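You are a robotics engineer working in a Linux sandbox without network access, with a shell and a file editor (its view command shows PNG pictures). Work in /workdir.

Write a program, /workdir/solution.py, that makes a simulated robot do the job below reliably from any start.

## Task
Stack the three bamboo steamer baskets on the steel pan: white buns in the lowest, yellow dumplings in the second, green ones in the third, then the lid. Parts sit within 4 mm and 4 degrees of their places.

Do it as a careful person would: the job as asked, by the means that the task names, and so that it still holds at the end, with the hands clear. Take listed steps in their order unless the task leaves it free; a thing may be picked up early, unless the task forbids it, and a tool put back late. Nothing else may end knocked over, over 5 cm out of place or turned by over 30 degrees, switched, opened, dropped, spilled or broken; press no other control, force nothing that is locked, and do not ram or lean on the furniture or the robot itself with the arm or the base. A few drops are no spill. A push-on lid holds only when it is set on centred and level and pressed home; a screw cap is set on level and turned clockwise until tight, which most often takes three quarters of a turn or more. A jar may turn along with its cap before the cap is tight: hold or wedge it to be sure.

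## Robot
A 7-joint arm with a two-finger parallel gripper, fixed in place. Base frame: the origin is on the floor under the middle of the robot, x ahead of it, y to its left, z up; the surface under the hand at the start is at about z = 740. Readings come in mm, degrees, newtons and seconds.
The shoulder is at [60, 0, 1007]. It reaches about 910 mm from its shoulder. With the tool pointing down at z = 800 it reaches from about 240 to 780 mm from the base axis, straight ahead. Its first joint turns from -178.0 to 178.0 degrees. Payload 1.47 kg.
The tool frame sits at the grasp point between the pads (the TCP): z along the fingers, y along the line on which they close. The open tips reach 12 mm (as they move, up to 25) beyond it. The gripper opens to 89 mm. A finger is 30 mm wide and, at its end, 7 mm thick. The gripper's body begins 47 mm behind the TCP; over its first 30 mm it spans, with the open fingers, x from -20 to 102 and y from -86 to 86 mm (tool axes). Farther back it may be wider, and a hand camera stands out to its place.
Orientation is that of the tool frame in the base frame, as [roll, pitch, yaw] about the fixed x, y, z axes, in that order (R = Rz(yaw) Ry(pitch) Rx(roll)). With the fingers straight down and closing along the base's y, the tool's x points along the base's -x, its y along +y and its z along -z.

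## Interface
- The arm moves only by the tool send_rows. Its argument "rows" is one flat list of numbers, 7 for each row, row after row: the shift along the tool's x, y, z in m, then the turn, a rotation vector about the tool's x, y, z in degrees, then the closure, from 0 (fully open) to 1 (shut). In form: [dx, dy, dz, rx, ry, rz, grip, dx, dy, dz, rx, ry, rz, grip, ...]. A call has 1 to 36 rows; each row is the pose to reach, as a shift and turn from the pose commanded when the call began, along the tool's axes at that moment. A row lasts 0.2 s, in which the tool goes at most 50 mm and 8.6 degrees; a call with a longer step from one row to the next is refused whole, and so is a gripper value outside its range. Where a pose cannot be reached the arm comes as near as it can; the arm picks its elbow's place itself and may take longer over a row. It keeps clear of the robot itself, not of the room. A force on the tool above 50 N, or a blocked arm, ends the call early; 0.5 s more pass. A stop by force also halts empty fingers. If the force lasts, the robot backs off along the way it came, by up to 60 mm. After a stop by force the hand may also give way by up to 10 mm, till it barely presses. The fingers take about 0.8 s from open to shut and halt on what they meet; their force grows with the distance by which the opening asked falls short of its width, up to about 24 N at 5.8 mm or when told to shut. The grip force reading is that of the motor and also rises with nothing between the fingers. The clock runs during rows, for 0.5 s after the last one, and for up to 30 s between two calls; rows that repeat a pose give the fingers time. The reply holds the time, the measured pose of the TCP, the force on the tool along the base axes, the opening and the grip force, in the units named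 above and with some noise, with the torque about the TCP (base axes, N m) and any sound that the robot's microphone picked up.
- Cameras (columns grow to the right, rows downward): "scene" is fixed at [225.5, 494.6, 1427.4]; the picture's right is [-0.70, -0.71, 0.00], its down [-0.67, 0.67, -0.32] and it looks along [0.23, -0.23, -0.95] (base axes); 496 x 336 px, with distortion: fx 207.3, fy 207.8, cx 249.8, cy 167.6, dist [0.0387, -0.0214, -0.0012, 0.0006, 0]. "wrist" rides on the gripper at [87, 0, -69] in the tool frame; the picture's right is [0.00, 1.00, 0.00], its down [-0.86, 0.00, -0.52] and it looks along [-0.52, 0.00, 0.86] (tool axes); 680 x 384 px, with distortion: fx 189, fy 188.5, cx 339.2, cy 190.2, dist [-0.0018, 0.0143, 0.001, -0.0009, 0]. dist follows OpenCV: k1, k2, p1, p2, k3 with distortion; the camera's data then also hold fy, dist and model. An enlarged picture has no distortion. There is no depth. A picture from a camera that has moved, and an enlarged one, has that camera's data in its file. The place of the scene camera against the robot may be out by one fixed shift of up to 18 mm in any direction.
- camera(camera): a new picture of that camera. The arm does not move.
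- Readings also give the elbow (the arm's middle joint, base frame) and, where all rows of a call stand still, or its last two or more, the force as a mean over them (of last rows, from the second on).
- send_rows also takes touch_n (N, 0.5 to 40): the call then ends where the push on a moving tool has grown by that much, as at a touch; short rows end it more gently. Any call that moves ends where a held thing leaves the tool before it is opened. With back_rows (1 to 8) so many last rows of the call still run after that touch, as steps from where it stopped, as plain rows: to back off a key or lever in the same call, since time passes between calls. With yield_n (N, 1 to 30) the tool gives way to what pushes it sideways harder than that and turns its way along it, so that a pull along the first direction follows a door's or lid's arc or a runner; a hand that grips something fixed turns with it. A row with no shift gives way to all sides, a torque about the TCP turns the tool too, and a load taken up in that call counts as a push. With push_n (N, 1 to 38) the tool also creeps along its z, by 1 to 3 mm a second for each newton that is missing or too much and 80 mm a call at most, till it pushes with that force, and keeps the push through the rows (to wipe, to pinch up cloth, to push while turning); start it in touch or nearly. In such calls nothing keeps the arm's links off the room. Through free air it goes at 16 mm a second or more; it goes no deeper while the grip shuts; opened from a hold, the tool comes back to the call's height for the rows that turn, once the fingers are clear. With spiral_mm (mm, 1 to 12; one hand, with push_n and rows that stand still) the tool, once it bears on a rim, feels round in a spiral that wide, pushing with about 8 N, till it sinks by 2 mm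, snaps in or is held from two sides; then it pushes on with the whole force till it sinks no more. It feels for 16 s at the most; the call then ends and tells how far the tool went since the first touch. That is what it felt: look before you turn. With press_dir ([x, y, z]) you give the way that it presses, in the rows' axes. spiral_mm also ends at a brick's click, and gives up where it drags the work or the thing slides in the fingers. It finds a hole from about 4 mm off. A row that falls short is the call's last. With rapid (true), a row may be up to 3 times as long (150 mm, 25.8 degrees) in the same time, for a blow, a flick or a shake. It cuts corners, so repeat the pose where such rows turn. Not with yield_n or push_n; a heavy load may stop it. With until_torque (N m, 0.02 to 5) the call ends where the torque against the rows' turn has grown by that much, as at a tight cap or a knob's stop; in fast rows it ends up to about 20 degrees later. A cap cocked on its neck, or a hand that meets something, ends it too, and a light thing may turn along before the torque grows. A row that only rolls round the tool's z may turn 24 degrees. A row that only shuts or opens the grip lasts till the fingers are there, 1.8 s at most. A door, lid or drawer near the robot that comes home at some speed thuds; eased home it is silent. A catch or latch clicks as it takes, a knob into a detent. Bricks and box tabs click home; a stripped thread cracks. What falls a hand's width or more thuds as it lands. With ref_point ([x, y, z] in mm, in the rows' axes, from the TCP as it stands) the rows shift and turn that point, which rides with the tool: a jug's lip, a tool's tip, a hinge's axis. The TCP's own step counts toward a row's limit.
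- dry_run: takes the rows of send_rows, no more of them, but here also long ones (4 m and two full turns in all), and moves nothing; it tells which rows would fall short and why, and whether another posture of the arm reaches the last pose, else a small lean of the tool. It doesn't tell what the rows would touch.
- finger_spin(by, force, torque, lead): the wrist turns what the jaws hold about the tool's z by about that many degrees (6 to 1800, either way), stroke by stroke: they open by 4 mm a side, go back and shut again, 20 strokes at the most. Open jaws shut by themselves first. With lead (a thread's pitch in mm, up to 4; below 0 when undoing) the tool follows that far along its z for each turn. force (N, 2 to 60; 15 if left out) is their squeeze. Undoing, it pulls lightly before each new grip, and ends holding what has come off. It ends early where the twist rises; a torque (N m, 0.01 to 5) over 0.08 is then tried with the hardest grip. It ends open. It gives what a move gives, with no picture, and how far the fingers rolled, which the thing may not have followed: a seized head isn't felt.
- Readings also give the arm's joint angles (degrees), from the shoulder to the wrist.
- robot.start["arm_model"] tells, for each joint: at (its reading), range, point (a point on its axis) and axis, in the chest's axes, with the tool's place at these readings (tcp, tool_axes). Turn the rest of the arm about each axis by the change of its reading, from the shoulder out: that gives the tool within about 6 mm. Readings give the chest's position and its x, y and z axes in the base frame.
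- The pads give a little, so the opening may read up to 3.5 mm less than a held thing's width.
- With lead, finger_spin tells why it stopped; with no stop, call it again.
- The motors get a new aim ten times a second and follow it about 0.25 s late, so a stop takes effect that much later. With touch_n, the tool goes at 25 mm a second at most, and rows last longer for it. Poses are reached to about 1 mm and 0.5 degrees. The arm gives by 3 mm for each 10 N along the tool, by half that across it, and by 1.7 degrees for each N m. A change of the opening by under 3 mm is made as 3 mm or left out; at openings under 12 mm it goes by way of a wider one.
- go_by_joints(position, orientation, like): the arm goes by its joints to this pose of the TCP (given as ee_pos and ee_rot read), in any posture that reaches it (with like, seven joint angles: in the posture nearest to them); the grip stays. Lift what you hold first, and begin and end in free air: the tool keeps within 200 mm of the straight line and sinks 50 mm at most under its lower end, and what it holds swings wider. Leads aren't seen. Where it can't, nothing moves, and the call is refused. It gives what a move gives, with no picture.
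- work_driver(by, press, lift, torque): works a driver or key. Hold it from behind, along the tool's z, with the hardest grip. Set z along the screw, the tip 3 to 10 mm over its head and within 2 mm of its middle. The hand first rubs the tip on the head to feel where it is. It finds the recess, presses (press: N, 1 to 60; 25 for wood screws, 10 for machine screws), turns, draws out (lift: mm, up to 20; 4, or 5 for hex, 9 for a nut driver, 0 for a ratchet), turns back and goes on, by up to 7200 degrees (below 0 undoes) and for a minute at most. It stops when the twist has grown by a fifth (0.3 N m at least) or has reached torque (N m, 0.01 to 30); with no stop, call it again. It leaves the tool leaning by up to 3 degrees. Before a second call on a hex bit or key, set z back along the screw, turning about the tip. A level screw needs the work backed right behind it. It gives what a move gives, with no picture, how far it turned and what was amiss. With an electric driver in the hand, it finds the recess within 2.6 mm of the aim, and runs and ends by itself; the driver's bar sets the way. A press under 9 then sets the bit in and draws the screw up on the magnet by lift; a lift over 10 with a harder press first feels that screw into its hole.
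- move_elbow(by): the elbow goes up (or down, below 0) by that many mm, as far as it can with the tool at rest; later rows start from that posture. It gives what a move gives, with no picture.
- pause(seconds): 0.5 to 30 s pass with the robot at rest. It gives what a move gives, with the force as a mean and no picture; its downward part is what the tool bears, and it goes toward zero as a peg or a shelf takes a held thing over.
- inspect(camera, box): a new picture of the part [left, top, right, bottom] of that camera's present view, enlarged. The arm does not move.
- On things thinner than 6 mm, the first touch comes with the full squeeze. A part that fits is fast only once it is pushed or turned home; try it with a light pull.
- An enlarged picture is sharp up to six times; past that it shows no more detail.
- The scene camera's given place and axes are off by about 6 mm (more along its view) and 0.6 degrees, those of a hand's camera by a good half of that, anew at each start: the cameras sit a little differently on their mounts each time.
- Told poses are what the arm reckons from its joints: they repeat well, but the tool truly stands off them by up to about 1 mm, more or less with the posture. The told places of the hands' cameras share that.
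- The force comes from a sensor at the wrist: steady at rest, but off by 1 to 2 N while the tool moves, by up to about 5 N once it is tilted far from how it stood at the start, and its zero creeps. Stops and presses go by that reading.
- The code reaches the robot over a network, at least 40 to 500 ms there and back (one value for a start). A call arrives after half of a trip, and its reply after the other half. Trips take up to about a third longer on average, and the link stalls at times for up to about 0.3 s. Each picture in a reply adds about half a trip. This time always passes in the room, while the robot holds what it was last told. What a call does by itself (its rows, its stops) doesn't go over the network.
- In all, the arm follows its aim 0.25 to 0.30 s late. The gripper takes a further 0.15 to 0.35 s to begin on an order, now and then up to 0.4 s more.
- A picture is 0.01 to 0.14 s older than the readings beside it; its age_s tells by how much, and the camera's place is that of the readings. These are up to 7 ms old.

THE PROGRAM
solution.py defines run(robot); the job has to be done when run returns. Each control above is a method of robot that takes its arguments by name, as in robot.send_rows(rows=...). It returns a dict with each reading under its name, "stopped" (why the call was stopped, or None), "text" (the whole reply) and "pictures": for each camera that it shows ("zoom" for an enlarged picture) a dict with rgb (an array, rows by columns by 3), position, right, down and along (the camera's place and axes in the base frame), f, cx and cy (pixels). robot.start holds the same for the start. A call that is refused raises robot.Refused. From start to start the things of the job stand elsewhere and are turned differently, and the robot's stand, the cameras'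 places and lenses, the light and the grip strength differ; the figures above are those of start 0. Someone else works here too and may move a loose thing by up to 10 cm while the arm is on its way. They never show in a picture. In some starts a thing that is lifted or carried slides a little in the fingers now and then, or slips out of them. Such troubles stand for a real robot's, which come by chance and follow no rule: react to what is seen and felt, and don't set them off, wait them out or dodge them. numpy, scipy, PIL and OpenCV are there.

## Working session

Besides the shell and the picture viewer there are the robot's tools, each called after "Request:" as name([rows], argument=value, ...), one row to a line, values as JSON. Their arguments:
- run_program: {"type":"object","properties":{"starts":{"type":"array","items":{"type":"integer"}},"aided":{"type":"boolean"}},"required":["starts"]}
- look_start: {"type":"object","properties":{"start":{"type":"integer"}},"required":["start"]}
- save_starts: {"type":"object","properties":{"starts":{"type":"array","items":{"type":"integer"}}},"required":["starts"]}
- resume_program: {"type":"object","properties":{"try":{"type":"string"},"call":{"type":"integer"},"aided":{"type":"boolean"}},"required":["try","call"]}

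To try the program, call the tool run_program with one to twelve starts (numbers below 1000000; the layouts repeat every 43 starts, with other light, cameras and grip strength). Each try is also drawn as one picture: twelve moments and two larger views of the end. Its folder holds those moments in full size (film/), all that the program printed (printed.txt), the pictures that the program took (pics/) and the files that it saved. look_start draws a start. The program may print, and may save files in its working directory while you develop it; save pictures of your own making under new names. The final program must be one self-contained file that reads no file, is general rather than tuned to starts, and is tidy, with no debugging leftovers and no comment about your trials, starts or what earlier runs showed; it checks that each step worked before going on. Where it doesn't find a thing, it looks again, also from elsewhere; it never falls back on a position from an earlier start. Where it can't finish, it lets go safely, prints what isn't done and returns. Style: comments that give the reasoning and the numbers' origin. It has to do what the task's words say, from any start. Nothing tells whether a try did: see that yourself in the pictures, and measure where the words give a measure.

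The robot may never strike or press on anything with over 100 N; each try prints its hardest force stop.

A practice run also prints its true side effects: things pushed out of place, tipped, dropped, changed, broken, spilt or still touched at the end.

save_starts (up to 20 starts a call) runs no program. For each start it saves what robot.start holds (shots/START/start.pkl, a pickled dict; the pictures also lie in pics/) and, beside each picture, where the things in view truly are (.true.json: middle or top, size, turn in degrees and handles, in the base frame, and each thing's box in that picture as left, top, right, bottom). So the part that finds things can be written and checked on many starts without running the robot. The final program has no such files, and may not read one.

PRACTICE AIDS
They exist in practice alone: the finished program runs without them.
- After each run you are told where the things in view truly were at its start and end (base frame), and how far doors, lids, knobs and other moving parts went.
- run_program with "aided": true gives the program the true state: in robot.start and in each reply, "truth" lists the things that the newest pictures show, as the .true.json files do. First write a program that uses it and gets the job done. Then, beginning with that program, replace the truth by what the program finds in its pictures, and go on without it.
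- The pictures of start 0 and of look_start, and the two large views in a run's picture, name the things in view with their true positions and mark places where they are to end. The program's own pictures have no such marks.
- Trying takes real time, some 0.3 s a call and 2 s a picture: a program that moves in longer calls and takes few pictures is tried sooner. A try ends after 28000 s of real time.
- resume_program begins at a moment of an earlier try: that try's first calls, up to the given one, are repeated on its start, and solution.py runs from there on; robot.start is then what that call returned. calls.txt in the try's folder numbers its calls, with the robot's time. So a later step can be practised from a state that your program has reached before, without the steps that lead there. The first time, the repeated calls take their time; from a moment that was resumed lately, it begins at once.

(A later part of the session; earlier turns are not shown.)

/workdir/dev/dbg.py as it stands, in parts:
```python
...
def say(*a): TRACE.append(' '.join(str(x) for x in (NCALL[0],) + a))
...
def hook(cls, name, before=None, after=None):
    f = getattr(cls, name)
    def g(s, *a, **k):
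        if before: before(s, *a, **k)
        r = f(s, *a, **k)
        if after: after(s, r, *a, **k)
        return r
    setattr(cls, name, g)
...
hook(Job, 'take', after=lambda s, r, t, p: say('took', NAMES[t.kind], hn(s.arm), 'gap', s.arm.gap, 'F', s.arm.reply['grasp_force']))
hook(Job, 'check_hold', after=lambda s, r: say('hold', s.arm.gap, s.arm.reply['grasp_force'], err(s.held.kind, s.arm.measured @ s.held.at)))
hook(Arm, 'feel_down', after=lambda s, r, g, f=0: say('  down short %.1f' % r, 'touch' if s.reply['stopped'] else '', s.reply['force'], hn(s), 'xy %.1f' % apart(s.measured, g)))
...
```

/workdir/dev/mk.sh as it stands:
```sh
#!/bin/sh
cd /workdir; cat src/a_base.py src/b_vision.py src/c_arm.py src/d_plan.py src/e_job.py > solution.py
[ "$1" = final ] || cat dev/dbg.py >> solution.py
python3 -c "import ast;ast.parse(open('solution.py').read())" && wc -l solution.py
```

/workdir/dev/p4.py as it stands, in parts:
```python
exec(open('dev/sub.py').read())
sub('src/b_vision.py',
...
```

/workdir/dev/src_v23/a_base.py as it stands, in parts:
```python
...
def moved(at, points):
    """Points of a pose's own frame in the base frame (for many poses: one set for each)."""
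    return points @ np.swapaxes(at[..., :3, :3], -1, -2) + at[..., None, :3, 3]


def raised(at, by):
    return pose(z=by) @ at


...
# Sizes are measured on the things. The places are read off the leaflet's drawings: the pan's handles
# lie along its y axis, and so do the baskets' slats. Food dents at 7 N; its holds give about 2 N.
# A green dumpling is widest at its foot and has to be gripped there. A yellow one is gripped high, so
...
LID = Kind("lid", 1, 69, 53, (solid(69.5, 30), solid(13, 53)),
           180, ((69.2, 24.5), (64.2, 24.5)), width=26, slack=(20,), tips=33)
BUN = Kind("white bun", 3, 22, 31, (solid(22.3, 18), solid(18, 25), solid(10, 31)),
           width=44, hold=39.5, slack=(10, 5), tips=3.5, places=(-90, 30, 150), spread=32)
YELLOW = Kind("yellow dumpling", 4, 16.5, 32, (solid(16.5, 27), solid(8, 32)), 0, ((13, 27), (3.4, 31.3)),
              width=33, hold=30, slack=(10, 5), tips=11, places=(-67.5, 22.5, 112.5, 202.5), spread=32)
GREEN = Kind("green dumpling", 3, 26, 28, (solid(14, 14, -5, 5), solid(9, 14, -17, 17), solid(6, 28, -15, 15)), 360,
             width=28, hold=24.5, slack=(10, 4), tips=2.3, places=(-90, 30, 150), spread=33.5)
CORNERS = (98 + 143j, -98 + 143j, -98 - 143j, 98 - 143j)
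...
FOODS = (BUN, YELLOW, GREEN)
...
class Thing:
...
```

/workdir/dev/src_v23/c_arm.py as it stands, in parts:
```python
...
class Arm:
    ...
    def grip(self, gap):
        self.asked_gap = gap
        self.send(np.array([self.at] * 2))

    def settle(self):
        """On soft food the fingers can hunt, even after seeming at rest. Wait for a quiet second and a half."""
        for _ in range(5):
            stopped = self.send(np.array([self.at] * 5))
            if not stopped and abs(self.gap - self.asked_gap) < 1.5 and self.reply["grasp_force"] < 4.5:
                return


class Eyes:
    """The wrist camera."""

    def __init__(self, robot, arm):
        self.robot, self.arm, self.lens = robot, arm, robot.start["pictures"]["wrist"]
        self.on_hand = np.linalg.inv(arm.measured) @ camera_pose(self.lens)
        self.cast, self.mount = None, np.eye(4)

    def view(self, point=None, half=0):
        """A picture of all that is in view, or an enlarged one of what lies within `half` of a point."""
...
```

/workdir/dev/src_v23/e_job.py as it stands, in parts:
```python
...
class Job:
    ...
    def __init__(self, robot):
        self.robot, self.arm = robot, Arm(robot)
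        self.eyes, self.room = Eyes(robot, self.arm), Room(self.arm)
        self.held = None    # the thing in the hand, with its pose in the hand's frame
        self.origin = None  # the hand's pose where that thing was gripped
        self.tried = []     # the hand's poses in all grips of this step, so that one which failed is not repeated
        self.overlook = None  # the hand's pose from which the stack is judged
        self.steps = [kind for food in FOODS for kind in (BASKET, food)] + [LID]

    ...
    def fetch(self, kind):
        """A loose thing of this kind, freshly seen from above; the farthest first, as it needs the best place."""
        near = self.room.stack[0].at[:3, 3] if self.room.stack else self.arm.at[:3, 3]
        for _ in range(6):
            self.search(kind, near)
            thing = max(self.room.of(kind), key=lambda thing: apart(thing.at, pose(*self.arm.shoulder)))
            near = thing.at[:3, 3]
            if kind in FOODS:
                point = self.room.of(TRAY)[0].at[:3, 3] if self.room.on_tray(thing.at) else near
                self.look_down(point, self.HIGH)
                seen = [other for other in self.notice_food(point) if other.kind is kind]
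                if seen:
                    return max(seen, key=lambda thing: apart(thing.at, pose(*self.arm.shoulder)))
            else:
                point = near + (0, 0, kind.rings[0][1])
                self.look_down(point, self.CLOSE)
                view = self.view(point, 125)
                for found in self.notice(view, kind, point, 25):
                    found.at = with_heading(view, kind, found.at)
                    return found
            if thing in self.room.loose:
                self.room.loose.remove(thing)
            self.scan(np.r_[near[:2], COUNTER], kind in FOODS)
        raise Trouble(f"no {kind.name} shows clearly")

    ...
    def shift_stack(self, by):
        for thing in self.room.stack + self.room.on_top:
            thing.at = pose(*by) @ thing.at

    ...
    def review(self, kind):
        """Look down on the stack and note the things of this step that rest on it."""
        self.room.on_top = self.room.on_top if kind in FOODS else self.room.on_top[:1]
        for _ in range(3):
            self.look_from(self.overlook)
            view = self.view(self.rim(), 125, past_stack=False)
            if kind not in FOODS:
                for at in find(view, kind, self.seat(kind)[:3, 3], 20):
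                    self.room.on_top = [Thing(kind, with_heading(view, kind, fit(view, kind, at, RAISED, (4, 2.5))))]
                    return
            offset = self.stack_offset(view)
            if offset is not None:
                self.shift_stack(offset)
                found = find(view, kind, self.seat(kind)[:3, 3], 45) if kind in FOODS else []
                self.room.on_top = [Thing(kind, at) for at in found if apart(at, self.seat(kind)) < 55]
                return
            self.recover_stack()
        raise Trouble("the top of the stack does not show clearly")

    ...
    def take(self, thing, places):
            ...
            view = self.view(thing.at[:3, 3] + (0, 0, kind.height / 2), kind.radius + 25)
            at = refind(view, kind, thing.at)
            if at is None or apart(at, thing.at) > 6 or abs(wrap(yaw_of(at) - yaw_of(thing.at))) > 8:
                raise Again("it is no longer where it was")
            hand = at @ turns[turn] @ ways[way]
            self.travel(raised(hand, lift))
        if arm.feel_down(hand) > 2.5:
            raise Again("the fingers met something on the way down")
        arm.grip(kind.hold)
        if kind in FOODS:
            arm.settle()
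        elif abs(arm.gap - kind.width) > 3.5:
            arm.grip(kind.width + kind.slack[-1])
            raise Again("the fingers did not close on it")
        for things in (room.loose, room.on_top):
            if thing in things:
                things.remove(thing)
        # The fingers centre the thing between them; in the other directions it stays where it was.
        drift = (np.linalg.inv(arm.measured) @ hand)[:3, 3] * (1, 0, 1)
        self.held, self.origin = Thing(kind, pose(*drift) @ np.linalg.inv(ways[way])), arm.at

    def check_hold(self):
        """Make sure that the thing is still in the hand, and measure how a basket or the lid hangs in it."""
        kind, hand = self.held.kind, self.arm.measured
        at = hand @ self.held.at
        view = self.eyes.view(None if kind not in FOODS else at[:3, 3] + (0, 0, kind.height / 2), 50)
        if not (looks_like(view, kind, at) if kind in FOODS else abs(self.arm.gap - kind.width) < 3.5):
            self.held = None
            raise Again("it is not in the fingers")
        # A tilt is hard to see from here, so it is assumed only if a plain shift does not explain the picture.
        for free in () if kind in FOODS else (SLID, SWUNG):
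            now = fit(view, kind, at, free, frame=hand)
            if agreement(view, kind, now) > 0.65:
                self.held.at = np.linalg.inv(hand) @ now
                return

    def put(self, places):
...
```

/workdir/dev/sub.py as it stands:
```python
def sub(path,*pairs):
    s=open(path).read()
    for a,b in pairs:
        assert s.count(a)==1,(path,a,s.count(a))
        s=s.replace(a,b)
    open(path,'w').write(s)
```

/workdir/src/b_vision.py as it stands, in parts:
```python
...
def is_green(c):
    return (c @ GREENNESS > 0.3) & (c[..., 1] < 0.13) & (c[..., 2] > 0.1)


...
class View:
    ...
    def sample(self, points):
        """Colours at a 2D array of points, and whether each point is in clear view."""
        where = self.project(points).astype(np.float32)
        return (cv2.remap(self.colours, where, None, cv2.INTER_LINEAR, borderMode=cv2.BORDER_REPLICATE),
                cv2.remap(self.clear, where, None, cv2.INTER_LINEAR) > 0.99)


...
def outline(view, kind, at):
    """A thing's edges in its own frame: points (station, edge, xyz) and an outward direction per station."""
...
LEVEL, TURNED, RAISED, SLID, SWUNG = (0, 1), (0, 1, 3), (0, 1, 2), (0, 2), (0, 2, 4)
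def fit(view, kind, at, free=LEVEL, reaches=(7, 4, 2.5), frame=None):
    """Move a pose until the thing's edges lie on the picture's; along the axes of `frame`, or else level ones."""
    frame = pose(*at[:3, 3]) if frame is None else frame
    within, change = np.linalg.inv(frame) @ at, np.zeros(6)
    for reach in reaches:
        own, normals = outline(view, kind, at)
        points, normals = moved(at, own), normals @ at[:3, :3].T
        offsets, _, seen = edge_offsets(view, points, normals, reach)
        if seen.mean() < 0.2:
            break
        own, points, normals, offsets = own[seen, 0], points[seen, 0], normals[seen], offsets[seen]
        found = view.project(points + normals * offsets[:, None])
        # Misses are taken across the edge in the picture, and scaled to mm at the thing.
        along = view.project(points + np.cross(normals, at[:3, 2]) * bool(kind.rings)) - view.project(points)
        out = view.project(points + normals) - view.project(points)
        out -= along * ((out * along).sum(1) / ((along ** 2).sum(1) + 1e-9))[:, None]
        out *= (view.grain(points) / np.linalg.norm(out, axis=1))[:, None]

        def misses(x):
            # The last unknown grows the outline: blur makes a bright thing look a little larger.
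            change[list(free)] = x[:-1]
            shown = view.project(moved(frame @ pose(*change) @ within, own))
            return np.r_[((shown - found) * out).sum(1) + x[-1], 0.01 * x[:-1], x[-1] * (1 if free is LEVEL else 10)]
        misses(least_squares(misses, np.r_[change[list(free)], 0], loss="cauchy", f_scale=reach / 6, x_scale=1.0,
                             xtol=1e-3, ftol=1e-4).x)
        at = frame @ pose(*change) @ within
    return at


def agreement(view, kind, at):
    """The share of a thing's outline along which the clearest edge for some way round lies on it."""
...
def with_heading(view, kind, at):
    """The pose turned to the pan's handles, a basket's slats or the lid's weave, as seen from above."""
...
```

```bash
cd /workdir && python3 - <<'E'
exec(open('dev/sub.py').read())
sub('src/a_base.py',
("Food dents at 7 N; its holds give about 2 N.","Food is held with about 0.6 N, some four times its weight's need."),
("width=44, hold=39.5,","width=44, hold=42.8,"),
("width=33, hold=30,","width=33, hold=32.1,"),
("width=28, hold=24.5,","width=28, hold=26.8,"),
("((69.2, 24.5), (64.2, 24.5))","((69.2, 24), (64.2, 24))"))
sub('src/b_vision.py',
('''    own, normals = outline(view, kind, at)
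    close = 0.8''','''    own, normals = outline(view, kind, at)
    if kind is GREEN:
        # Its crest can show more clearly than its shaded foot, so it is judged by colour: green within, none without.
        colours, seen = view.sample(moved(at, own + normals[:, None] * [[-2.5], [3]]))
        green = is_green(colours)[seen.all(1)]
        return np.mean(green[:, 0] & ~green[:, 1]) if len(green) > 0.2 * len(own) else 0.0
    close = 0.8'''))
s=open('src/c_arm.py').read()
a=s.index('    def settle(self):'); b=s.index('class Eyes:')
s=s[:a]+'''    def pinch(self, gap):
        """Close on soft food until it is just felt, and tell if it was. Pressed deeper, the fingers hunt and dent it."""
        wide = self.asked_gap
        # The opening cannot be changed by less than 3 mm, so each narrower try starts from wide open again.
        for narrower in (0, 0.2, 0.5, 0.9, 1.4, 2, 2.7):
            forces = []
            for _ in range(4):
                self.grip(gap - narrower)
                forces.append(self.reply["grasp_force"])
            # One reading is 0.3 N off, and empty fingers read 0.07 N on average.
            if np.mean(forces) > 0.25:
                return True
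            self.grip(wide)
        return False


'''+s[b:]
open('src/c_arm.py','w').write(s)
sub('src/e_job.py',
('''        arm.grip(kind.hold)
        if kind in FOODS:
            arm.settle()
        elif abs(arm.gap - kind.width) > 3.5:
            arm.grip''','''        if kind in FOODS:
            gripped = arm.pinch(kind.hold)
        else:
            arm.grip(kind.hold)
            gripped = abs(arm.gap - kind.width) < 3.5
        if not gripped:
            arm.grip'''),
('''        for free in () if kind in FOODS else (SLID, SWUNG):
            now = fit(view, kind, at, free, frame=hand)
            if agreement(view, kind, now) > 0.65:
                self.held.at = np.linalg.inv(hand) @ now
                return
''','''        for free, least in () if kind in FOODS else ((SLID, 0.8), (SWUNG, 0.65)):
            fits = [fit(view, kind, raised(at, -slid), free, frame=hand) for slid in (0, 4, 8)]
            shares = [agreement(view, kind, now) for now in fits]
            if max(shares) > least:
                self.held.at = np.linalg.inv(hand) @ fits[np.argmax(shares)]
                return
'''),
('''                    self.room.on_top = [Thing(kind, with_heading(view, kind, fit(view, kind, at, RAISED, (4, 2.5))))]
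                    return
''','''                    at = raised(fit(view, kind, at, RAISED, (4, 2.5)), -self.height_error)
                    self.room.on_top = [Thing(kind, with_heading(view, kind, at))]
                    return
'''),
('''                self.shift_stack(offset)
                found =''','''                self.shift_stack(offset)
                top = self.room.stack[-1]
                self.height_error = (fit(view, top.kind, top.at, RAISED, (4, 2.5)) - top.at)[2, 3]
                found ='''),
('''        self.steps = [''','''        self.height_error = 0.0  # how much too high the stack shows from there
        self.steps = ['''))
sub('dev/dbg.py',("hook(Job, 'check_hold'","hook(Arm, 'pinch', after=lambda s, r, g: say('  pinch', r, 'asked %.1f' % s.asked_gap, s.gap, s.reply['grasp_force']))\nhook(Job, 'check_hold'"))
E
python3 dev/t10.py 022_start8 022_start9 022_start4 022_start5 022_start1/../022_start1; sh dev/mk.sh
```

```text
022_start8 290 MISSED agree 0.22 green 1.00 [3475]
022_start9 261 MISSED agree 0.88 green 1.00 [3800]
022_start9 261 MISSED agree 0.83 green 1.00 [3800]
1402 solution.py
```

Request:
run_program(starts=[1,4,8,9,12,13,14,16], aided=true)

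```text
start 1: the program ran to its end; ended at 1018 s after 427 calls; force stops 0; side effects: none; picture: runs/039_start1/film.png
truly, at the start (base frame, mm): steel steamer pan middle [489.0, 525.0, 767.0], turned -7.0 degrees; bamboo basket middle [468.0, 276.0, 768.0], turned -43.0 degrees; pork bun middle [284.0, 731.0, 759.0], turned -57.0 degrees; pork bun middle [368.0, 640.0, 759.0], turned -45.0 degrees; pork bun middle [294.0, 656.0, 759.0], turned -33.0 degrees; bamboo basket middle [615.0, 394.0, 768.0], turned -41.0 degrees; open dumpling middle [225.0, 676.0, 760.0], turned -57.0 degrees; open dumpling middle [309.0, 585.0, 760.0], turned -45.0 degrees; open dumpling middle [176.0, 634.0, 760.0], turned -33.0 degrees; open dumpling middle [240.0, 606.0, 760.0], turned -21.0 degrees; bamboo basket middle [659.0, 221.0, 768.0], turned 5.0 degrees; crescent dumpling middle [248.0, 539.0, 758.0], turned -57.0 degrees; crescent dumpling middle [138.0, 573.0, 758.0], turned -45.0 degrees; crescent dumpling middle [193.0, 507.0, 758.0], turned -33.0 degrees; woven steamer lid middle [355.0, 396.0, 766.0], turned 141.0 degrees; blue dim sum tray middle [249.0, 614.0, 746.0], turned -47.0 degrees
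truly, at the end (base frame, mm): steel steamer pan middle [489.0, 525.0, 767.0], turned -7.0 degrees; bamboo basket middle [489.0, 527.0, 912.0], turned -7.0 degrees; pork bun middle [463.0, 545.0, 812.0], turned -3.0 degrees; pork bun middle [484.0, 493.0, 812.0], turned -142.0 degrees; pork bun middle [520.0, 540.0, 812.0], turned -142.0 degrees; bamboo basket middle [490.0, 525.0, 814.0], turned -7.0 degrees; open dumpling middle [458.0, 518.0, 862.0], turned -103.0 degrees; open dumpling middle [480.0, 556.0, 862.0], turned 150.0 degrees; open dumpling middle [498.0, 495.0, 862.0], turned 118.0 degrees; open dumpling middle [519.0, 535.0, 862.0], turned 99.0 degrees; bamboo basket middle [489.0, 526.0, 863.0], turned -6.0 degrees; crescent dumpling middle [248.0, 539.0, 758.0], turned -57.0 degrees; crescent dumpling middle [516.0, 542.0, 909.0], turned 134.0 degrees; crescent dumpling middle [193.0, 507.0, 758.0], turned -33.0 degrees; woven steamer lid middle [355.0, 396.0, 766.0], turned 141.0 degrees; dim sum leaflet middle [692.0, 685.0, 873.0], turned -46.0 degrees
325 green dumpling: it is not in the fingers; trying again
341 green dumpling: it is not in the fingers; trying again
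352 green dumpling: it is not in the fingers; trying again
368 green dumpling: it is not in the fingers; trying again
379 green dumpling: it is not in the fingers; trying again
390 green dumpling: it is not in the fingers; trying again
401 green dumpling: it is not in the fingers; trying again
412 green dumpling: it is not in the fingers; trying again
423 green dumpling: it is not in the fingers; trying again
426 Stopped: the green dumpling does not get into its place. Not done: green dumpling, lid.
calls 427 pics 107 real 471 cpu 20

start 4: the program ran to its end; ended at 827 s after 331 calls; force stops 0; side effects: none; picture: runs/039_start4/film.png
truly, at the start (base frame, mm): steel steamer pan middle [454.0, 489.0, 767.0], turned -7.0 degrees; bamboo basket middle [442.0, 237.0, 768.0], turned -41.0 degrees; pork bun middle [294.0, 728.0, 759.0], turned -63.0 degrees; pork bun middle [368.0, 629.0, 759.0], turned -51.0 degrees; pork bun middle [296.0, 653.0, 759.0], turned -39.0 degrees; bamboo basket middle [596.0, 357.0, 768.0], turned -23.0 degrees; open dumpling middle [229.0, 681.0, 760.0], turned -63.0 degrees; open dumpling middle [303.0, 581.0, 760.0], turned -51.0 degrees; open dumpling middle [176.0, 643.0, 760.0], turned -39.0 degrees; open dumpling middle [237.0, 609.0, 760.0], turned -27.0 degrees; bamboo basket middle [689.0, 177.0, 768.0], turned 64.0 degrees; crescent dumpling middle [238.0, 541.0, 758.0], turned -63.0 degrees; crescent dumpling middle [132.0, 587.0, 758.0], turned -51.0 degrees; crescent dumpling middle [180.0, 516.0, 758.0], turned -39.0 degrees; woven steamer lid middle [310.0, 367.0, 766.0], turned 139.0 degrees; blue dim sum tray middle [246.0, 616.0, 746.0], turned -53.0 degrees
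truly, at the end (base frame, mm): steel steamer pan middle [454.0, 489.0, 767.0], turned -7.0 degrees; woven steamer lid middle [455.0, 489.0, 959.0], turned 172.0 degrees; dim sum leaflet middle [652.0, 648.0, 873.0], turned -44.0 degrees; blue dim sum tray middle [246.0, 616.0, 746.0], turned -53.0 degrees
331 Done: the steamer is stacked and closed.
calls 331 pics 100 real 379 cpu 19

start 8: the program ran to its end; ended at 801 s after 367 calls; force stops 0; side effects: none; picture: runs/039_start8/film.png
truly, at the start (base frame, mm): steel steamer pan middle [419.0, 383.0, 767.0], turned -7.0 degrees; bamboo basket middle [422.0, 139.0, 768.0], turned -45.0 degrees; pork bun middle [225.0, 597.0, 759.0], turned -53.0 degrees; pork bun middle [315.0, 512.0, 759.0], turned -41.0 degrees; pork bun middle [241.0, 523.0, 759.0], turned -29.0 degrees; bamboo basket middle [556.0, 252.0, 768.0], turned -20.0 degrees; open dumpling middle [170.0, 539.0, 760.0], turned -53.0 degrees; open dumpling middle [260.0, 454.0, 760.0], turned -41.0 degrees; open dumpling middle [124.0, 493.0, 760.0], turned -29.0 degrees; open dumpling middle [190.0, 469.0, 760.0], turned -17.0 degrees; bamboo basket middle [604.0, 82.0, 768.0], turned 3.0 degrees; crescent dumpling middle [203.0, 403.0, 758.0], turned -53.0 degrees; crescent dumpling middle [91.0, 430.0, 758.0], turned -41.0 degrees; crescent dumpling middle [150.0, 368.0, 758.0], turned -29.0 degrees; woven steamer lid middle [274.0, 264.0, 766.0], turned 126.0 degrees; blue dim sum tray middle [198.0, 478.0, 746.0], turned -43.0 degrees
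truly, at the end (base frame, mm): steel steamer pan middle [419.0, 383.0, 767.0], turned -7.0 degrees; bamboo basket middle [419.0, 383.0, 912.0], turned -8.0 degrees; bamboo basket middle [418.0, 384.0, 814.0], turned -7.0 degrees; bamboo basket middle [419.0, 383.0, 863.0], turned -8.0 degrees; woven steamer lid middle [419.0, 384.0, 959.0], turned 172.0 degrees; blue dim sum tray middle [198.0, 478.0, 746.0], turned -43.0 degrees; dim sum leaflet middle [660.0, 498.0, 873.0], turned -46.0 degrees
85 white bun: it is not in the fingers; trying again
254 yellow dumpling: the fingers met something on the way down; trying again
261 yellow dumpling: the fingers met something on the way down; trying again
268 yellow dumpling: the fingers met something on the way down; trying again
367 Done: the steamer is stacked and closed.
calls 367 pics 104 real 380 cpu 21

start 9: the program ran to its end; ended at 688 s after 328 calls; force stops 0; side effects: none; picture: runs/039_start9/film.png
truly, at the start (base frame, mm): steel steamer pan middle [419.0, 454.0, 767.0], turned -7.0 degrees; bamboo basket middle [425.0, 188.0, 768.0], turned -47.0 degrees; pork bun middle [243.0, 661.0, 759.0], turned -70.0 degrees; pork bun middle [305.0, 553.0, 759.0], turned -58.0 degrees; pork bun middle [237.0, 585.0, 759.0], turned -46.0 degrees; bamboo basket middle [563.0, 312.0, 768.0], turned -10.0 degrees; open dumpling middle [174.0, 621.0, 760.0], turned -70.0 degrees; open dumpling middle [236.0, 513.0, 760.0], turned -58.0 degrees; open dumpling middle [116.0, 590.0, 760.0], turned -46.0 degrees; open dumpling middle [173.0, 549.0, 760.0], turned -34.0 degrees; bamboo basket middle [644.0, 112.0, 768.0], turned 51.0 degrees; crescent dumpling middle [166.0, 481.0,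 758.0], turned -70.0 degrees; crescent dumpling middle [66.0, 539.0, 758.0], turned -58.0 degrees; crescent dumpling middle [105.0, 463.0, 758.0], turned -46.0 degrees; woven steamer lid middle [289.0, 324.0, 766.0], turned 142.0 degrees; dim sum leaflet middle [598.0, 632.0, 873.0], turned -47.0 degrees
truly, at the end (base frame, mm): steel steamer pan middle [419.0, 454.0, 767.0], turned -7.0 degrees; bamboo basket middle [417.0, 454.0, 912.0], turned -8.0 degrees; bamboo basket middle [418.0, 454.0, 863.0], turned -8.0 degrees; bamboo basket middle [420.0, 454.0, 814.0], turned 173.0 degrees; woven steamer lid middle [418.0, 454.0, 959.0], turned 172.0 degrees; dim sum leaflet middle [598.0, 632.0, 873.0], turned -47.0 degrees; blue dim sum tray middle [183.0, 555.0, 746.0], turned -60.0 degrees
309 lid: it is no longer where it was; trying again
328 Done: the steamer is stacked and closed.
calls 328 pics 101 real 327 cpu 18

start 12: the program ran to its end; ended at 365 s after 162 calls; force stops 0; side effects: none; picture: runs/039_start12/film.png
truly, at the start (base frame, mm): steel steamer pan middle [525.0, 419.0, 767.0], turned -7.0 degrees; bamboo basket middle [528.0, 175.0, 768.0], turned -45.0 degrees; pork bun middle [342.0, 617.0, 759.0], turned -66.0 degrees; pork bun middle [412.0, 515.0, 759.0], turned -54.0 degrees; pork bun middle [342.0, 542.0, 759.0], turned -42.0 degrees; bamboo basket middle [663.0, 288.0, 768.0], turned -20.0 degrees; open dumpling middle [276.0, 572.0, 760.0], turned -66.0 degrees; open dumpling middle [346.0, 470.0, 760.0], turned -54.0 degrees; open dumpling middle [221.0, 537.0, 760.0], turned -42.0 degrees; open dumpling middle [280.0, 500.0, 760.0], turned -30.0 degrees; bamboo basket middle [707.0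, 112.0, 768.0], turned 8.0 degrees; crescent dumpling middle [279.0, 433.0, 758.0], turned -66.0 degrees; crescent dumpling middle [175.0, 483.0, 758.0], turned -54.0 degrees; crescent dumpling middle [219.0, 410.0, 758.0], turned -42.0 degrees; woven steamer lid middle [412.0, 280.0, 766.0], turned 136.0 degrees; blue dim sum tray middle [290.0, 507.0, 746.0], turned -56.0 degrees
truly, at the end (base frame, mm): steel steamer pan middle [525.0, 419.0, 767.0], turned -7.0 degrees; bamboo basket middle [528.0, 175.0, 768.0], turned -45.0 degrees; pork bun middle [521.0, 386.0, 812.0], turned 78.0 degrees; pork bun middle [413.0, 519.0, 759.0], turned -59.0 degrees; pork bun middle [342.0, 542.0, 759.0], turned -42.0 degrees; bamboo basket middle [524.0, 418.0, 814.0], turned -9.0 degrees; open dumpling middle [276.0, 572.0, 760.0], turned -66.0 degrees; open dumpling middle [346.0, 470.0, 760.0], turned -54.0 degrees; open dumpling middle [221.0, 537.0, 760.0], turned -42.0 degrees; open dumpling middle [280.0, 500.0, 760.0], turned -30.0 degrees; bamboo basket middle [707.0, 112.0, 768.0], turned 8.0 degrees; crescent dumpling middle [279.0, 433.0, 758.0], turned -66.0 degrees; crescent dumpling middle [175.0, 483.0, 758.0], turned -54.0 degrees; crescent dumpling middle [219.0, 410.0, 758.0], turned -42.0 degrees; woven steamer lid middle [412.0, 280.0, 766.0], turned 136.0 degrees; dim sum leaflet middle [690.0, 592.0, 873.0], turned -47.0 degrees
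64 white bun: it is not in the fingers; trying again
105 white bun: it is not in the fingers; trying again
112 white bun: it is no longer where it was; trying again
119 white bun: it is no longer where it was; trying again
127 white bun: it is no longer where it was; trying again
135 white bun: it is no longer where it was; trying again
143 white bun: it is no longer where it was; trying again
151 white bun: it is no longer where it was; trying again
158 white bun: it is no longer where it was; trying again
161 Stopped: the white bun does not get into its place. Not done: white bun, basket, yellow dumpling, basket, green dumpling, lid.
calls 162 pics 59 real 165 cpu 18

start 13: the program ran to its end; ended at 740 s after 327 calls; force stops 0; side effects: none; picture: runs/039_start13/film.png
truly, at the start (base frame, mm): steel steamer pan middle [525.0, 419.0, 767.0], turned -7.0 degrees; bamboo basket middle [542.0, 151.0, 768.0], turned -47.0 degrees; pork bun middle [364.0, 636.0, 759.0], turned -61.0 degrees; pork bun middle [442.0, 540.0, 759.0], turned -49.0 degrees; pork bun middle [370.0, 561.0, 759.0], turned -37.0 degrees; bamboo basket middle [663.0, 288.0, 768.0], turned -20.0 degrees; open dumpling middle [302.0, 586.0, 760.0], turned -61.0 degrees; open dumpling middle [380.0, 490.0, 760.0], turned -49.0 degrees; open dumpling middle [250.0, 546.0, 760.0], turned -37.0 degrees; open dumpling middle [313.0, 514.0, 760.0], turned -25.0 degrees; bamboo basket middle [702.0, 45.0, 768.0], turned 17.0 degrees; crescent dumpling middle [317.0, 447.0, 758.0], turned -61.0 degrees; crescent dumpling middle [209.0, 488.0, 758.0], turned -49.0 degrees; crescent dumpling middle [259.0, 419.0, 758.0], turned -37.0 degrees; woven steamer lid middle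 [386.0, 285.0, 766.0], turned 134.0 degrees; red gift box right front ear middle [-11.0, 650.0, 741.0], turned to -0.0 degrees (shut 90.0, open 0.0)
truly, at the end (base frame, mm): steel steamer pan middle [525.0, 419.0, 767.0], turned -7.0 degrees; bamboo basket middle [524.0, 420.0, 912.0], turned -8.0 degrees; bamboo basket middle [524.0, 419.0, 814.0], turned -6.0 degrees; bamboo basket middle [524.0, 420.0, 863.0], turned -8.0 degrees; woven steamer lid middle [524.0, 419.0, 959.0], turned 175.0 degrees; blue dim sum tray middle [322.0, 522.0, 746.0], turned -51.0 degrees; dim sum leaflet middle [635.0, 647.0, 873.0], turned -44.0 degrees
truly, parts that move: red gift box right front ear turns from 90 (shut) to 0 (open) degrees: -0 at the start, -0 to -0 on the way, -0 at the end
188 yellow dumpling: it is no longer where it was; trying again
327 Done: the steamer is stacked and closed.
calls 327 pics 99 real 344 cpu 18

start 14: the program ran to its end; ended at 500 s after 223 calls; force stops 0; side effects: none; picture: runs/039_start14/film.png
truly, at the start (base frame, mm): steel steamer pan middle [560.0, 454.0, 767.0], turned -7.0 degrees; bamboo basket middle [575.0, 174.0, 768.0], turned -45.0 degrees; pork bun middle [386.0, 679.0, 759.0], turned -63.0 degrees; pork bun middle [461.0, 580.0, 759.0], turned -51.0 degrees; pork bun middle [389.0, 604.0, 759.0], turned -39.0 degrees; bamboo basket middle [698.0, 323.0, 768.0], turned -20.0 degrees; open dumpling middle [322.0, 630.0, 760.0], turned -63.0 degrees; open dumpling middle [397.0, 532.0, 760.0], turned -51.0 degrees; open dumpling middle [269.0, 593.0, 760.0], turned -39.0 degrees; open dumpling middle [330.0, 559.0, 760.0], turned -27.0 degrees; bamboo basket middle [736.0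, 94.0, 768.0], turned 125.0 degrees; crescent dumpling middle [332.0, 491.0, 758.0], turned -63.0 degrees; crescent dumpling middle [226.0, 536.0, 758.0], turned -51.0 degrees; crescent dumpling middle [274.0, 465.0, 758.0], turned -39.0 degrees; woven steamer lid middle [404.0, 334.0, 766.0], turned 133.0 degrees; red gift box right front ear middle [24.0, 685.0, 741.0], turned to -0.0 degrees (shut 90.0, open 0.0)
truly, at the end (base frame, mm): steel steamer pan middle [560.0, 454.0, 767.0], turned -7.0 degrees; bamboo basket middle [575.0, 174.0, 768.0], turned -45.0 degrees; pork bun middle [407.0, 572.0, 761.0], turned -136.0 degrees; pork bun middle [533.0, 475.0, 812.0], turned 105.0 degrees; pork bun middle [556.0, 424.0, 812.0], turned -117.0 degrees; bamboo basket middle [560.0, 455.0, 814.0], turned -7.0 degrees; open dumpling middle [322.0, 630.0, 760.0], turned -63.0 degrees; open dumpling middle [397.0, 532.0, 760.0], turned -51.0 degrees; open dumpling middle [269.0, 593.0, 760.0], turned -39.0 degrees; open dumpling middle [330.0, 559.0, 760.0], turned -27.0 degrees; bamboo basket middle [736.0, 94.0, 768.0], turned 125.0 degrees; crescent dumpling middle [332.0, 491.0, 758.0], turned -63.0 degrees; crescent dumpling middle [226.0, 536.0, 758.0], turned -51.0 degrees; crescent dumpling middle [274.0, 465.0, 758.0], turned -39.0 degrees; woven steamer lid middle [404.0, 334.0, 766.0], turned 133.0 degrees; dim sum leaflet middle [733.0, 624.0, 873.0], turned -50.0 degrees
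truly, parts that move: red gift box right front ear turns from 90 (shut) to 0 (open) degrees: -0 at the start, -0 to -0 on the way, -0 at the end
80 white bun: it is not in the fingers; trying again
189 white bun: the hand did not get there; trying again
194 white bun: the hand did not get there; trying again
199 white bun: the hand did not get there; trying again
204 white bun: the hand did not get there; trying again
209 white bun: the hand did not get there; trying again
214 white bun: the hand did not get there; trying again
219 white bun: the hand did not get there; trying again
222 Stopped: the white bun does not get into its place. Not done: white bun, basket, yellow dumpling, basket, green dumpling, lid.
calls 223 pics 85 real 240 cpu 31

start 16: the program ran to its end; ended at 533 s after 247 calls; force stops 0; side effects: none; picture: runs/039_start16/film.png
truly, at the start (base frame, mm): steel steamer pan middle [525.0, 489.0, 767.0], turned -7.0 degrees; bamboo basket middle [523.0, 224.0, 768.0], turned -37.0 degrees; pork bun middle [293.0, 750.0, 759.0], turned -42.0 degrees; pork bun middle [399.0, 685.0, 759.0], turned -30.0 degrees; pork bun middle [323.0, 680.0, 759.0], turned -18.0 degrees; bamboo basket middle [678.0, 363.0, 768.0], turned -32.0 degrees; open dumpling middle [251.0, 681.0, 760.0], turned -42.0 degrees; open dumpling middle [357.0, 616.0, 760.0], turned -30.0 degrees; open dumpling middle [215.0, 627.0, 760.0], turned -18.0 degrees; open dumpling middle [285.0, 617.0, 760.0], turned -6.0 degrees; bamboo basket middle [755.0, 172.0, 768.0], turned 115.0 degrees; crescent dumpling middle [311.0, 555.0, 758.0], turned -42.0 degrees; crescent dumpling middle [195.0, 558.0, 758.0], turned -30.0 degrees; crescent dumpling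 middle [266.0, 510.0, 758.0], turned -18.0 degrees; woven steamer lid middle [382.0, 365.0, 766.0], turned 137.0 degrees; blue dim sum tray middle [291.0, 628.0, 746.0], turned -32.0 degrees
truly, at the end (base frame, mm): steel steamer pan middle [525.0, 489.0, 767.0], turned -7.0 degrees; bamboo basket middle [523.0, 224.0, 768.0], turned -37.0 degrees; pork bun middle [498.0, 508.0, 812.0], turned 8.0 degrees; pork bun middle [556.0, 500.0, 812.0], turned -126.0 degrees; pork bun middle [531.0, 450.0, 812.0], turned -178.0 degrees; bamboo basket middle [525.0, 487.0, 814.0], turned -6.0 degrees; open dumpling middle [251.0, 681.0, 760.0], turned -42.0 degrees; open dumpling middle [357.0, 616.0, 760.0], turned -30.0 degrees; open dumpling middle [215.0, 627.0, 760.0], turned -18.0 degrees; open dumpling middle [285.0, 617.0, 760.0], turned -6.0 degrees; bamboo basket middle [755.0, 172.0, 768.0], turned 115.0 degrees; crescent dumpling middle [311.0, 555.0, 758.0], turned -42.0 degrees; crescent dumpling middle [195.0, 558.0, 758.0], turned -30.0 degrees; crescent dumpling middle [266.0, 510.0, 758.0], turned -18.0 degrees; woven steamer lid middle [382.0, 365.0, 766.0], turned 137.0 degrees; dim sum leaflet middle [744.0, 614.0, 873.0], turned -43.0 degrees
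72 white bun: it is not in the fingers; trying again
86 white bun: stopped in row 4: the held thing left the tool; the commanded pose is now the measured one; trying again
87 Putting it back: it is not in the fingers
102 white bun: it is not in the fingers; trying again
122 white bun: it is not in the fingers; trying again
137 white bun: it is not in the fingers; trying again
196 white bun: it is not in the fingers; trying again
243 white bun: it is not in the fingers; trying again
246 Stopped: the white bun does not get into its place. Not done: white bun, basket, yellow dumpling, basket, green dumpling, lid.
calls 247 pics 75 real 240 cpu 21
```

```bash
cd /workdir && awk '$1>=300 && $1<=370 || /^ /&&p{print; p=1; next} {p=0}' runs/039_start1/trace.txt | cut -c1-170; echo ======; sed -n '/^4[0-9] /,/^12[0-9] /p' runs/039_start12/trace.txt | cut -c1-170 | head -50
```

```text
303   down short -0.3  [-0.3, 0.0, 0.2] [135.5 574.6 770.8 -45.5   0.1   0.1] tw -128 st 504 xy 0.1
307   pinch True asked 26.8 27.3 0.2
307 took cres [135.2 574.7 771.1 -45.5  -0.1  -0.4] tw -128 st 505 gap 27.3 F 0.2
310 hold 27.3 0.4 err [ 0.6 -2.2 -1.3] yaw 0.1 tilt 9.8/10
311   offset [-1.2 -0.9  0. ] raised [-1.2 -0.   1.3]
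313   down short -0.0  [-0.4, 0.0, -0.2] [513.3 537.9 924.9 113.    0.1  -9.8] tw 63 st 610 xy 0.3
317 review cres top err [-1.5  2.3  0.5] yaw 0.1 tilt 0.0/0 
     miss cres 4.3 rad -1.3 tan 4.1 dz 0.0 turn 1.3 pan 0.0 err [-1.2  1.9  0. ] yaw 0.3 tilt 0.0/0
319   down short 0.3  [-0.4, 0.2, 0.4] [512.3 542.6 924.4 113.9  -0.   -7.9] tw 64 st 620 xy 0.4
323   pinch True asked 26.8 26.4 0.1
323 took cres [512.3 542.6 924.4 113.9  -0.   -7.9] tw 64 st 620 gap 26.4 F 0.1
325 PRINT green dumpling: it is not in the fingers; trying again
328 review cres top err [-1.6  2.4  0.5] yaw 0.1 tilt 0.0/0 
     miss cres 4.0 rad -1.0 tan 3.8 dz 0.0 turn 3.2 pan 0.0 err [-0.9  1.9  0. ] yaw 0.2 tilt 0.0/0
330   down short -0.4  [-0.6, 0.3, 0.4] [512.9 542.6 923.7 -63.8   0.2   8.1] tw -114 st 619 xy 0.2
339   pinch True asked 26.6 26.7 0.0
339 took cres [512.8 542.6 924.  -63.8   0.1   8.2] tw -114 st 618 gap 26.7 F 0.0
341 PRINT green dumpling: it is not in the fingers; trying again
344 review cres top err [-1.5  2.4  0.5] yaw 0.1 tilt 0.0/0 
     miss cres 5.1 rad -0.4 tan 3.8 dz 0.0 turn 5.1 pan 0.0 err [-1.2  2.1  0. ] yaw 0.1 tilt 0.0/0
346   down short 0.2  [-0.4, 0.1, 0.1] [513.4 542.  924.3 117.9  -0.   -8. ] tw 68 st 619 xy 0.6
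350   pinch True asked 26.8 26.7 0.6
350 took cres [513.4 542.1 924.4 118.4  -0.   -8. ] tw 68 st 619 gap 26.7 F 0.6
352 PRINT green dumpling: it is not in the fingers; trying again
355 review cres top err [-1.7  2.3  0.5] yaw 0.1 tilt 0.0/0 
     miss cres 7.1 rad -0.3 tan 3.7 dz 0.0 turn 7.1 pan 0.0 err [-1.3  2.   0. ] yaw 0.1 tilt 0.0/0
357   down short -0.5  [-0.4, 0.4, 0.2] [513.9 542.1 923.6 -60.    0.1   7.7] tw -110 st 620 xy 0.3
366   pinch True asked 26.6 26.7 0.2
366 took cres [513.7 542.1 923.7 -60.    0.1   8.2] tw -110 st 618 gap 26.7 F 0.2
368 PRINT green dumpling: it is not in the fingers; trying again
======
40   down short -1.0  [0.0, -0.1, 0.5] [641.6 227.  792.5 -21.3  -0.1  -0.2] tw -43 st 550 xy 0.5
41 took basket [641.6 227.  792.7 -20.8  -0.   -0.1] tw -42 st 549 gap 7.7 F 26.2
43 hold 7.7 25.8 err [ 2.7 -0.1  1.2] yaw 0.8 tilt 0.3/0
44   offset [ 1.  -1.2  0. ] raised [ 0.9 -2.3  2.5]
46   down short 1.3 touch [-0.3, 0.0, 0.4] [515.4 352.7 838.9  -8.2  -0.1   0.1] tw -46 st 506 xy 0.4
50 review basket top err [ 1.6 -1.1  0. ] yaw -1.3 tilt 0.0/0 
     miss basket 1.3 rad -0.4 tan -1.2 dz 0.3 turn -1.1 pan 0.0 err [ 2.  -1.2  0.8] yaw -0.3 tilt 0.0/0
52 review bun top err [ 1.9 -1.   0.5] yaw -0.3 tilt 0.0/0
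54 fetch bun [345.8 617.4 744.    0. ] err [3.8 0.4 0.5] yaw 0.0 tilt 0.0/0
58   down short 0.8  [-0.1, 0.3, 0.5] [341.2 604.4 775.5  75.   20.1   0.1] tw 10 st 512 xy 0.5
62   pinch True asked 42.8 43.1 0.1
62 took bun [341.1 604.7 774.5  75.2  19.9  -0.3] tw 10 st 513 gap 43.1 F 0.1
64 PRINT white bun: it is not in the fingers; trying again
67 review bun top err [ 1.8 -1.   0.5] yaw -0.3 tilt 0.0/0
69 fetch bun [344.7 618.2 744.    0. ] err [2.7 1.2 0.5] yaw 0.0 tilt 0.0/0
73   down short 0.1  [0.0, 0.3, 0.5] [345.3 612.7 772.6 -60.1  -5.3  -0.2] tw -125 st 588 xy 0.4
79 STOP stopped in row 2: the held thing left the tool; the commanded pose is now the measured one [0.2, 0.1, 0.5] 42.9
82   pinch True asked 42.6 43.1 0.4
82 took bun [345.3 612.6 772.3 -60.1  -4.9  -0.1] tw -125 st 588 gap 43.1 F 0.4
85 hold 42.9 0.7 err [ 0.2 -0.  -0.3] yaw 0.0 tilt 0.2/1
86   offset [-0.5 -0.3  0. ] raised [-0.3  0.5  2. ]
88   down short -0.4  [-0.2, 0.5, 0.0] [522.4 390.8 825.7  81.8  -5.1   0. ] tw 42 st 550 xy 0.5
92 review bun top err [ 1.7 -1.2  0.5] yaw -0.3 tilt 0.0/0 
     miss bun 1.5 rad 0.9 tan 1.1 dz 0.0 turn 0.0 pan 0.3 err [ 1.6 -1.   0.5] yaw 0.0 tilt 0.0/0
94 fetch bun [414.9 513.8 744.    0. ] err [ 2.9 -1.2  0.5] yaw 0.0 tilt 0.0/0
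98   down short -0.3  [-0.6, 0.5, 0.4] [405.8 515.5 774.4 -14.8  19.9   0. ] tw -71 st 523 xy 0.5
102   pinch True asked 42.8 43.1 0.3
102 took bun [405.7 515.5 774.5 -14.8  19.9   0. ] tw -71 st 523 gap 43.1 F 0.3
105 PRINT white bun: it is not in the fingers; trying again
108 review bun top err [ 1.8 -1.1  0.5] yaw -0.3 tilt 0.0/0 
     miss bun 1.5 rad 0.9 tan 1.1 dz 0.0 turn 0.0 pan 0.3 err [ 1.6 -0.9  0.5] yaw 0.0 tilt 0.0/0
110 fetch bun [417.2 518.3 744.    0. ] err [ 4.2 -0.7  0.5] yaw 0.0 tilt 0.0/0
112 PRINT white bun: it is no longer where it was; trying again
115 review bun top err [1.8 0.1 0.5] yaw -0.3 tilt 0.0/0 
     miss bun 1.7 rad 1.0 tan 1.3 dz 0.0 turn 0.0 pan 0.3 err [1.7 0.1 0.5] yaw 0.0 tilt 0.0/0
117 fetch bun [417.2 518.2 744.    0. ] err [ 4.2 -0.8  0.5] yaw 0.0 tilt 0.0/0
119 PRINT white bun: it is no longer where it was; trying again
122 review bun top err [2.  0.1 0.5] yaw -0.3 tilt 0.0/0 
```

```bash
cd /workdir && for s in 1 4 8 9 12 13 14 16; do echo "== $s"; grep -A3 pinch runs/039_start$s/trace.txt | grep -E "pinch|hold|not in|STOP" | sed -E 's/ +/ /g' | awk '/pinch/{printf "\n%s a%s g%s F%s", $1,$5,$6,$7; next} /hold/{printf " ok(g%s F%s)",$3,$4; next} {printf " LOST"}' | tr '\n' ';'; echo; done
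```

```text
== 1
;57 a42.8 g43.5 F0.1 ok(g43.5 F0.4);76 a42.8 g42.9 F1.0 ok(g42.9 F0.5);96 a42.8 g43.2 F1.2 ok(g42.9 F0.1);134 a41.9 g42.0 F0.5 ok(g42.0 F0.2);152 a42.8 g43.2 F0.3 ok(g42.9 F0.1);192 a32.1 g32.4 F0.5 ok(g32.4 F1.2);211 a32.1 g32.4 F0.3 ok(g32.4 F0.3);227 a32.1 g32.4 F1.0 ok(g32.4 F0.2);246 a32.1 g32.4 F0.5 ok(g32.4 F0.7);267 a32.1 g32.1 F0.3 ok(g32.1 F0.4);307 a26.8 g27.3 F0.2 ok(g27.3 F0.4);323 a26.8 g26.4 F0.1 LOST;339 a26.6 g26.7 F0.0 LOST;350 a26.8 g26.7 F0.6 LOST;366 a26.6 g26.7 F0.2 LOST;377 a26.8 g26.7 F0.6 LOST;388 a26.8 g26.7 F0.2 LOST;399 a26.8 g27.3 F1.2 LOST;410 a26.8 g27.3 F0.7 LOST;421 a26.8 g27.3 F0.3 LOST
== 4
;64 a42.8 g43.2 F1.1 ok(g43.2 F0.6);83 a42.8 g43.2 F0.1 ok(g43.2 F0.0);103 a42.8 g43.2 F0.5 ok(g43.2 F0.1);144 a32.1 g32.4 F0.5 ok(g32.4 F0.7);163 a32.1 g32.0 F0.9 ok(g32.0 F1.5);192 a31.6 g31.7 F1.1 ok(g31.7 F0.4);211 a32.1 g32.4 F0.7 ok(g32.4 F1.0);226 a32.1 g32.0 F0.7 ok(g32.0 F0.7);265 a26.8 g26.6 F0.3 ok(g26.6 F0.3);284 a26.8 g26.6 F0.7 ok(g26.6 F0.1);304 a26.8 g27.4 F0.3 ok(g27.4 F0.0)
== 8
;64 a42.6 g42.9 F0.5 ok(g42.9 F0.6);83 a42.8 g42.9 F0.1 LOST;99 a42.8 g43.2 F0.3 ok(g43.2 F0.4);128 a42.3 g42.0 F0.1 ok(g42.0 F0.8);167 a32.1 g32.5 F0.5 ok(g32.5 F0.2);186 a32.1 g32.5 F0.5 ok(g32.5 F0.4);205 a32.1 g31.9 F0.8 ok(g31.9 F0.6);221 a32.1 g32.5 F0.4 ok(g32.5 F0.6);240 a32.1 g32.5 F0.7 ok(g32.5 F0.5);301 a26.8 g26.7 F1.0 ok(g26.7 F0.8);320 a26.8 g27.3 F0.8 ok(g27.3 F0.6);340 a26.8 g27.3 F0.5 ok(g27.3 F0.5)
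== 9
;79 a41.9 g42.3 F0.4 ok(g42.3 F0.6);99 a42.8 g42.8 F0.2 ok(g42.8 F0.5);118 a42.8 g42.8 F0.3 ok(g42.8 F0.7);158 a32.1 g32.0 F0.5 ok(g32.0 F0.5);177 a32.1 g32.5 F1.0 ok(g32.5 F0.6);197 a32.1 g32.0 F1.0 ok(g32.0 F0.3);216 a32.1 g32.0 F0.2 ok(g32.0 F0.4);255 a26.8 g26.9 F0.8 ok(g26.9 F0.5);274 a26.8 g26.9 F0.3 ok(g26.9 F0.5);293 a26.8 g27.2 F0.3 ok(g27.2 F0.0)
== 12
;62 a42.8 g43.1 F0.1 LOST;82 a42.6 g43.1 F0.4 ok(g42.9 F0.7);102 a42.8 g43.1 F0.3 LOST
== 13
;59 a42.8 g43.3 F0.4 ok(g42.9 F0.2);78 a42.8 g43.3 F0.4 ok(g43.3 F0.3);97 a42.8 g43.3 F0.5 ok(g43.3 F0.4);136 a32.1 g32.6 F0.7 ok(g32.6 F0.9);155 a32.1 g32.6 F0.9 ok(g32.6 F0.8);175 a32.1 g31.8 F0.8 ok(g31.8 F0.5);201 a32.1 g32.6 F0.7 ok(g32.6 F0.9);216 a32.1 g31.8 F0.6 ok(g31.8 F1.1);256 a26.8 g26.6 F0.5 ok(g26.6 F0.1);281 a26.6 g26.6 F0.6 ok(g26.6 F0.2);300 a26.8 g27.4 F0.8 ok(g27.4 F0.7)
== 14
;78 a42.3 g42.4 F0.4 LOST;93 a42.8 g43.2 F0.1 ok(g43.2 F0.6);118 a42.6 g43.2 F0.2 ok(g43.2 F0.6)
== 16
;70 a42.8 g43.2 F0.0 LOST;85 a42.8 g43.2 F0.5 LOST;100 a42.8 g43.2 F0.6 LOST;120 a42.6 g43.2 F0.3 LOST;135 a42.8 g42.8 F0.5 LOST;150 a42.8 g42.8 F0.4 ok(g42.8 F1.1);174 a42.6 g43.2 F0.3 ok(g43.2 F0.0);193 a42.8 g43.2 F0.7 LOST;224 a42.3 g42.0 F0.1 ok(g42.0 F0.8);241 a42.8 g43.2 F0.2 LOST
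```

```bash
cd /workdir && cat > dev/grips.sh <<'E'
for d in "$@"; do echo "== $d"; grep -E "pinch|took|^[0-9]+ hold|not in the f|STOP" $d/trace.txt | tr -d '[]' | awk '/pinch/{a=$5; next} /took/{if($3!="basket"&&$3!="lid"){printf "\n%s %s z%.1f lean%.0f roll%.0f a%s g%s", $1,$3,$6,$8,$9,a,$15; p=1}else p=0; next} /hold/{if(p)printf " ok(%s %s %s tilt %s)",$6,$7,$8,$12; next} /STOP/{printf " STOP@%s",$1; next} {printf " LOST"}'; echo; done
E
sh dev/grips.sh runs/039_start{8,12,14,16} | grep -v -E "open|cres"; sh dev/grips.sh runs/039_start{1,4,9,13} | grep -v -E "open|cres"
```

```text
== runs/039_start8

64 bun z772.7 lean-5 roll0 a42.6 g42.9 ok(0.2 -0.2 -0.5 tilt 0.2/0)
83 bun z774.8 lean15 roll0 a42.8 g42.9 LOST
99 bun z772.2 lean-5 roll-0 a42.8 g43.2 ok(0.1 -0.3 0.2 tilt 0.0/0)
128 bun z774.0 lean15 roll0 a42.3 g42.0 ok(-1.7 -1.4 1.8 tilt 5.2/12)
== runs/039_start12

62 bun z774.5 lean20 roll-0 a42.8 g43.1 LOST STOP@79
82 bun z772.3 lean-5 roll-0 a42.6 g43.1 ok(0.2 -0. -0.3 tilt 0.2/1)
102 bun z774.5 lean20 roll0 a42.8 g43.1 LOST
== runs/039_start14

78 bun z775.4 lean20 roll0 a42.3 g42.4 LOST
93 bun z774.9 lean15 roll-0 a42.8 g43.2 ok(0.5 -0.6 1.3 tilt 0.2/0)
118 bun z772.9 lean-5 roll0 a42.6 g43.2 ok(0.3 -1. 3.4 tilt 0.1/4)
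== runs/039_start16

70 bun z775.2 lean25 roll0 a42.8 g43.2 LOST
85 bun z775.3 lean25 roll0 a42.8 g43.2 STOP@86 LOST
100 bun z775.7 lean25 roll0 a42.8 g43.2 LOST
120 bun z775.3 lean25 roll0 a42.6 g43.2 LOST
135 bun z775.0 lean20 roll-0 a42.8 g42.8 LOST
150 bun z773.9 lean15 roll0 a42.8 g42.8 ok(1.4 -0.6 3.9 tilt 0.2/2) STOP@171
174 bun z775.0 lean25 roll-0 a42.6 g43.2 ok(-2. -0.4 0.3 tilt 0.2/0)
193 bun z773.9 lean10 roll0 a42.8 g43.2 LOST
224 bun z773.7 lean10 roll-0 a42.3 g42.0 ok(0.3 1.3 2.6 tilt 0.1/6)
241 bun z825.2 lean-5 roll0 a42.8 g43.2 LOST
== runs/039_start1
 STOP@54
57 bun z774.6 lean20 roll0 a42.8 g43.5 ok(-1.3 0.9 1.6 tilt 0.1/2)
76 bun z774.7 lean15 roll0 a42.8 g42.9 ok(-0.5 1.7 3. tilt 4.8/3)
96 bun z772.1 lean-5 roll-0 a42.8 g43.2 ok(53.3 -4.8 66.8 tilt 5.0/0)
134 bun z772.6 lean-5 roll-0 a41.9 g42.0 ok(1.4 1.8 0.1 tilt 5.2/5)
152 bun z825.2 lean-5 roll0 a42.8 g43.2 ok(-0.3 -5.2 66.6 tilt 4.9/0)
== runs/039_start4

64 bun z775.1 lean20 roll-0 a42.8 g43.2 ok(0.2 0.1 0.5 tilt 0.3/0)
83 bun z774.6 lean15 roll-0 a42.8 g43.2 ok(-0.7 -0.6 0.6 tilt 0.4/0)
103 bun z773.1 lean-5 roll-0 a42.8 g43.2 ok(-0.1 -0.2 1.3 tilt 5.0/5)
== runs/039_start9
 STOP@76
79 bun z772.7 lean-5 roll-0 a41.9 g42.3 ok(-0.1 -0.5 -0.1 tilt 0.2/0)
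99 bun z773.7 lean10 roll0 a42.8 g42.8 ok(0. 0.3 0.6 tilt 0.0/0)
118 bun z773.1 lean-5 roll0 a42.8 g42.8 ok(0.2 0.2 0.4 tilt 0.3/0)
== runs/039_start13

59 bun z773.1 lean-5 roll-0 a42.8 g43.3 ok(-0. -0.6 -0. tilt 0.2/0)
78 bun z774.4 lean15 roll0 a42.8 g43.3 ok(0.8 -0.1 0.3 tilt 0.2/0)
97 bun z774.6 lean15 roll0 a42.8 g43.3 ok(-0.8 -0.7 0.9 tilt 5.3/6)
```

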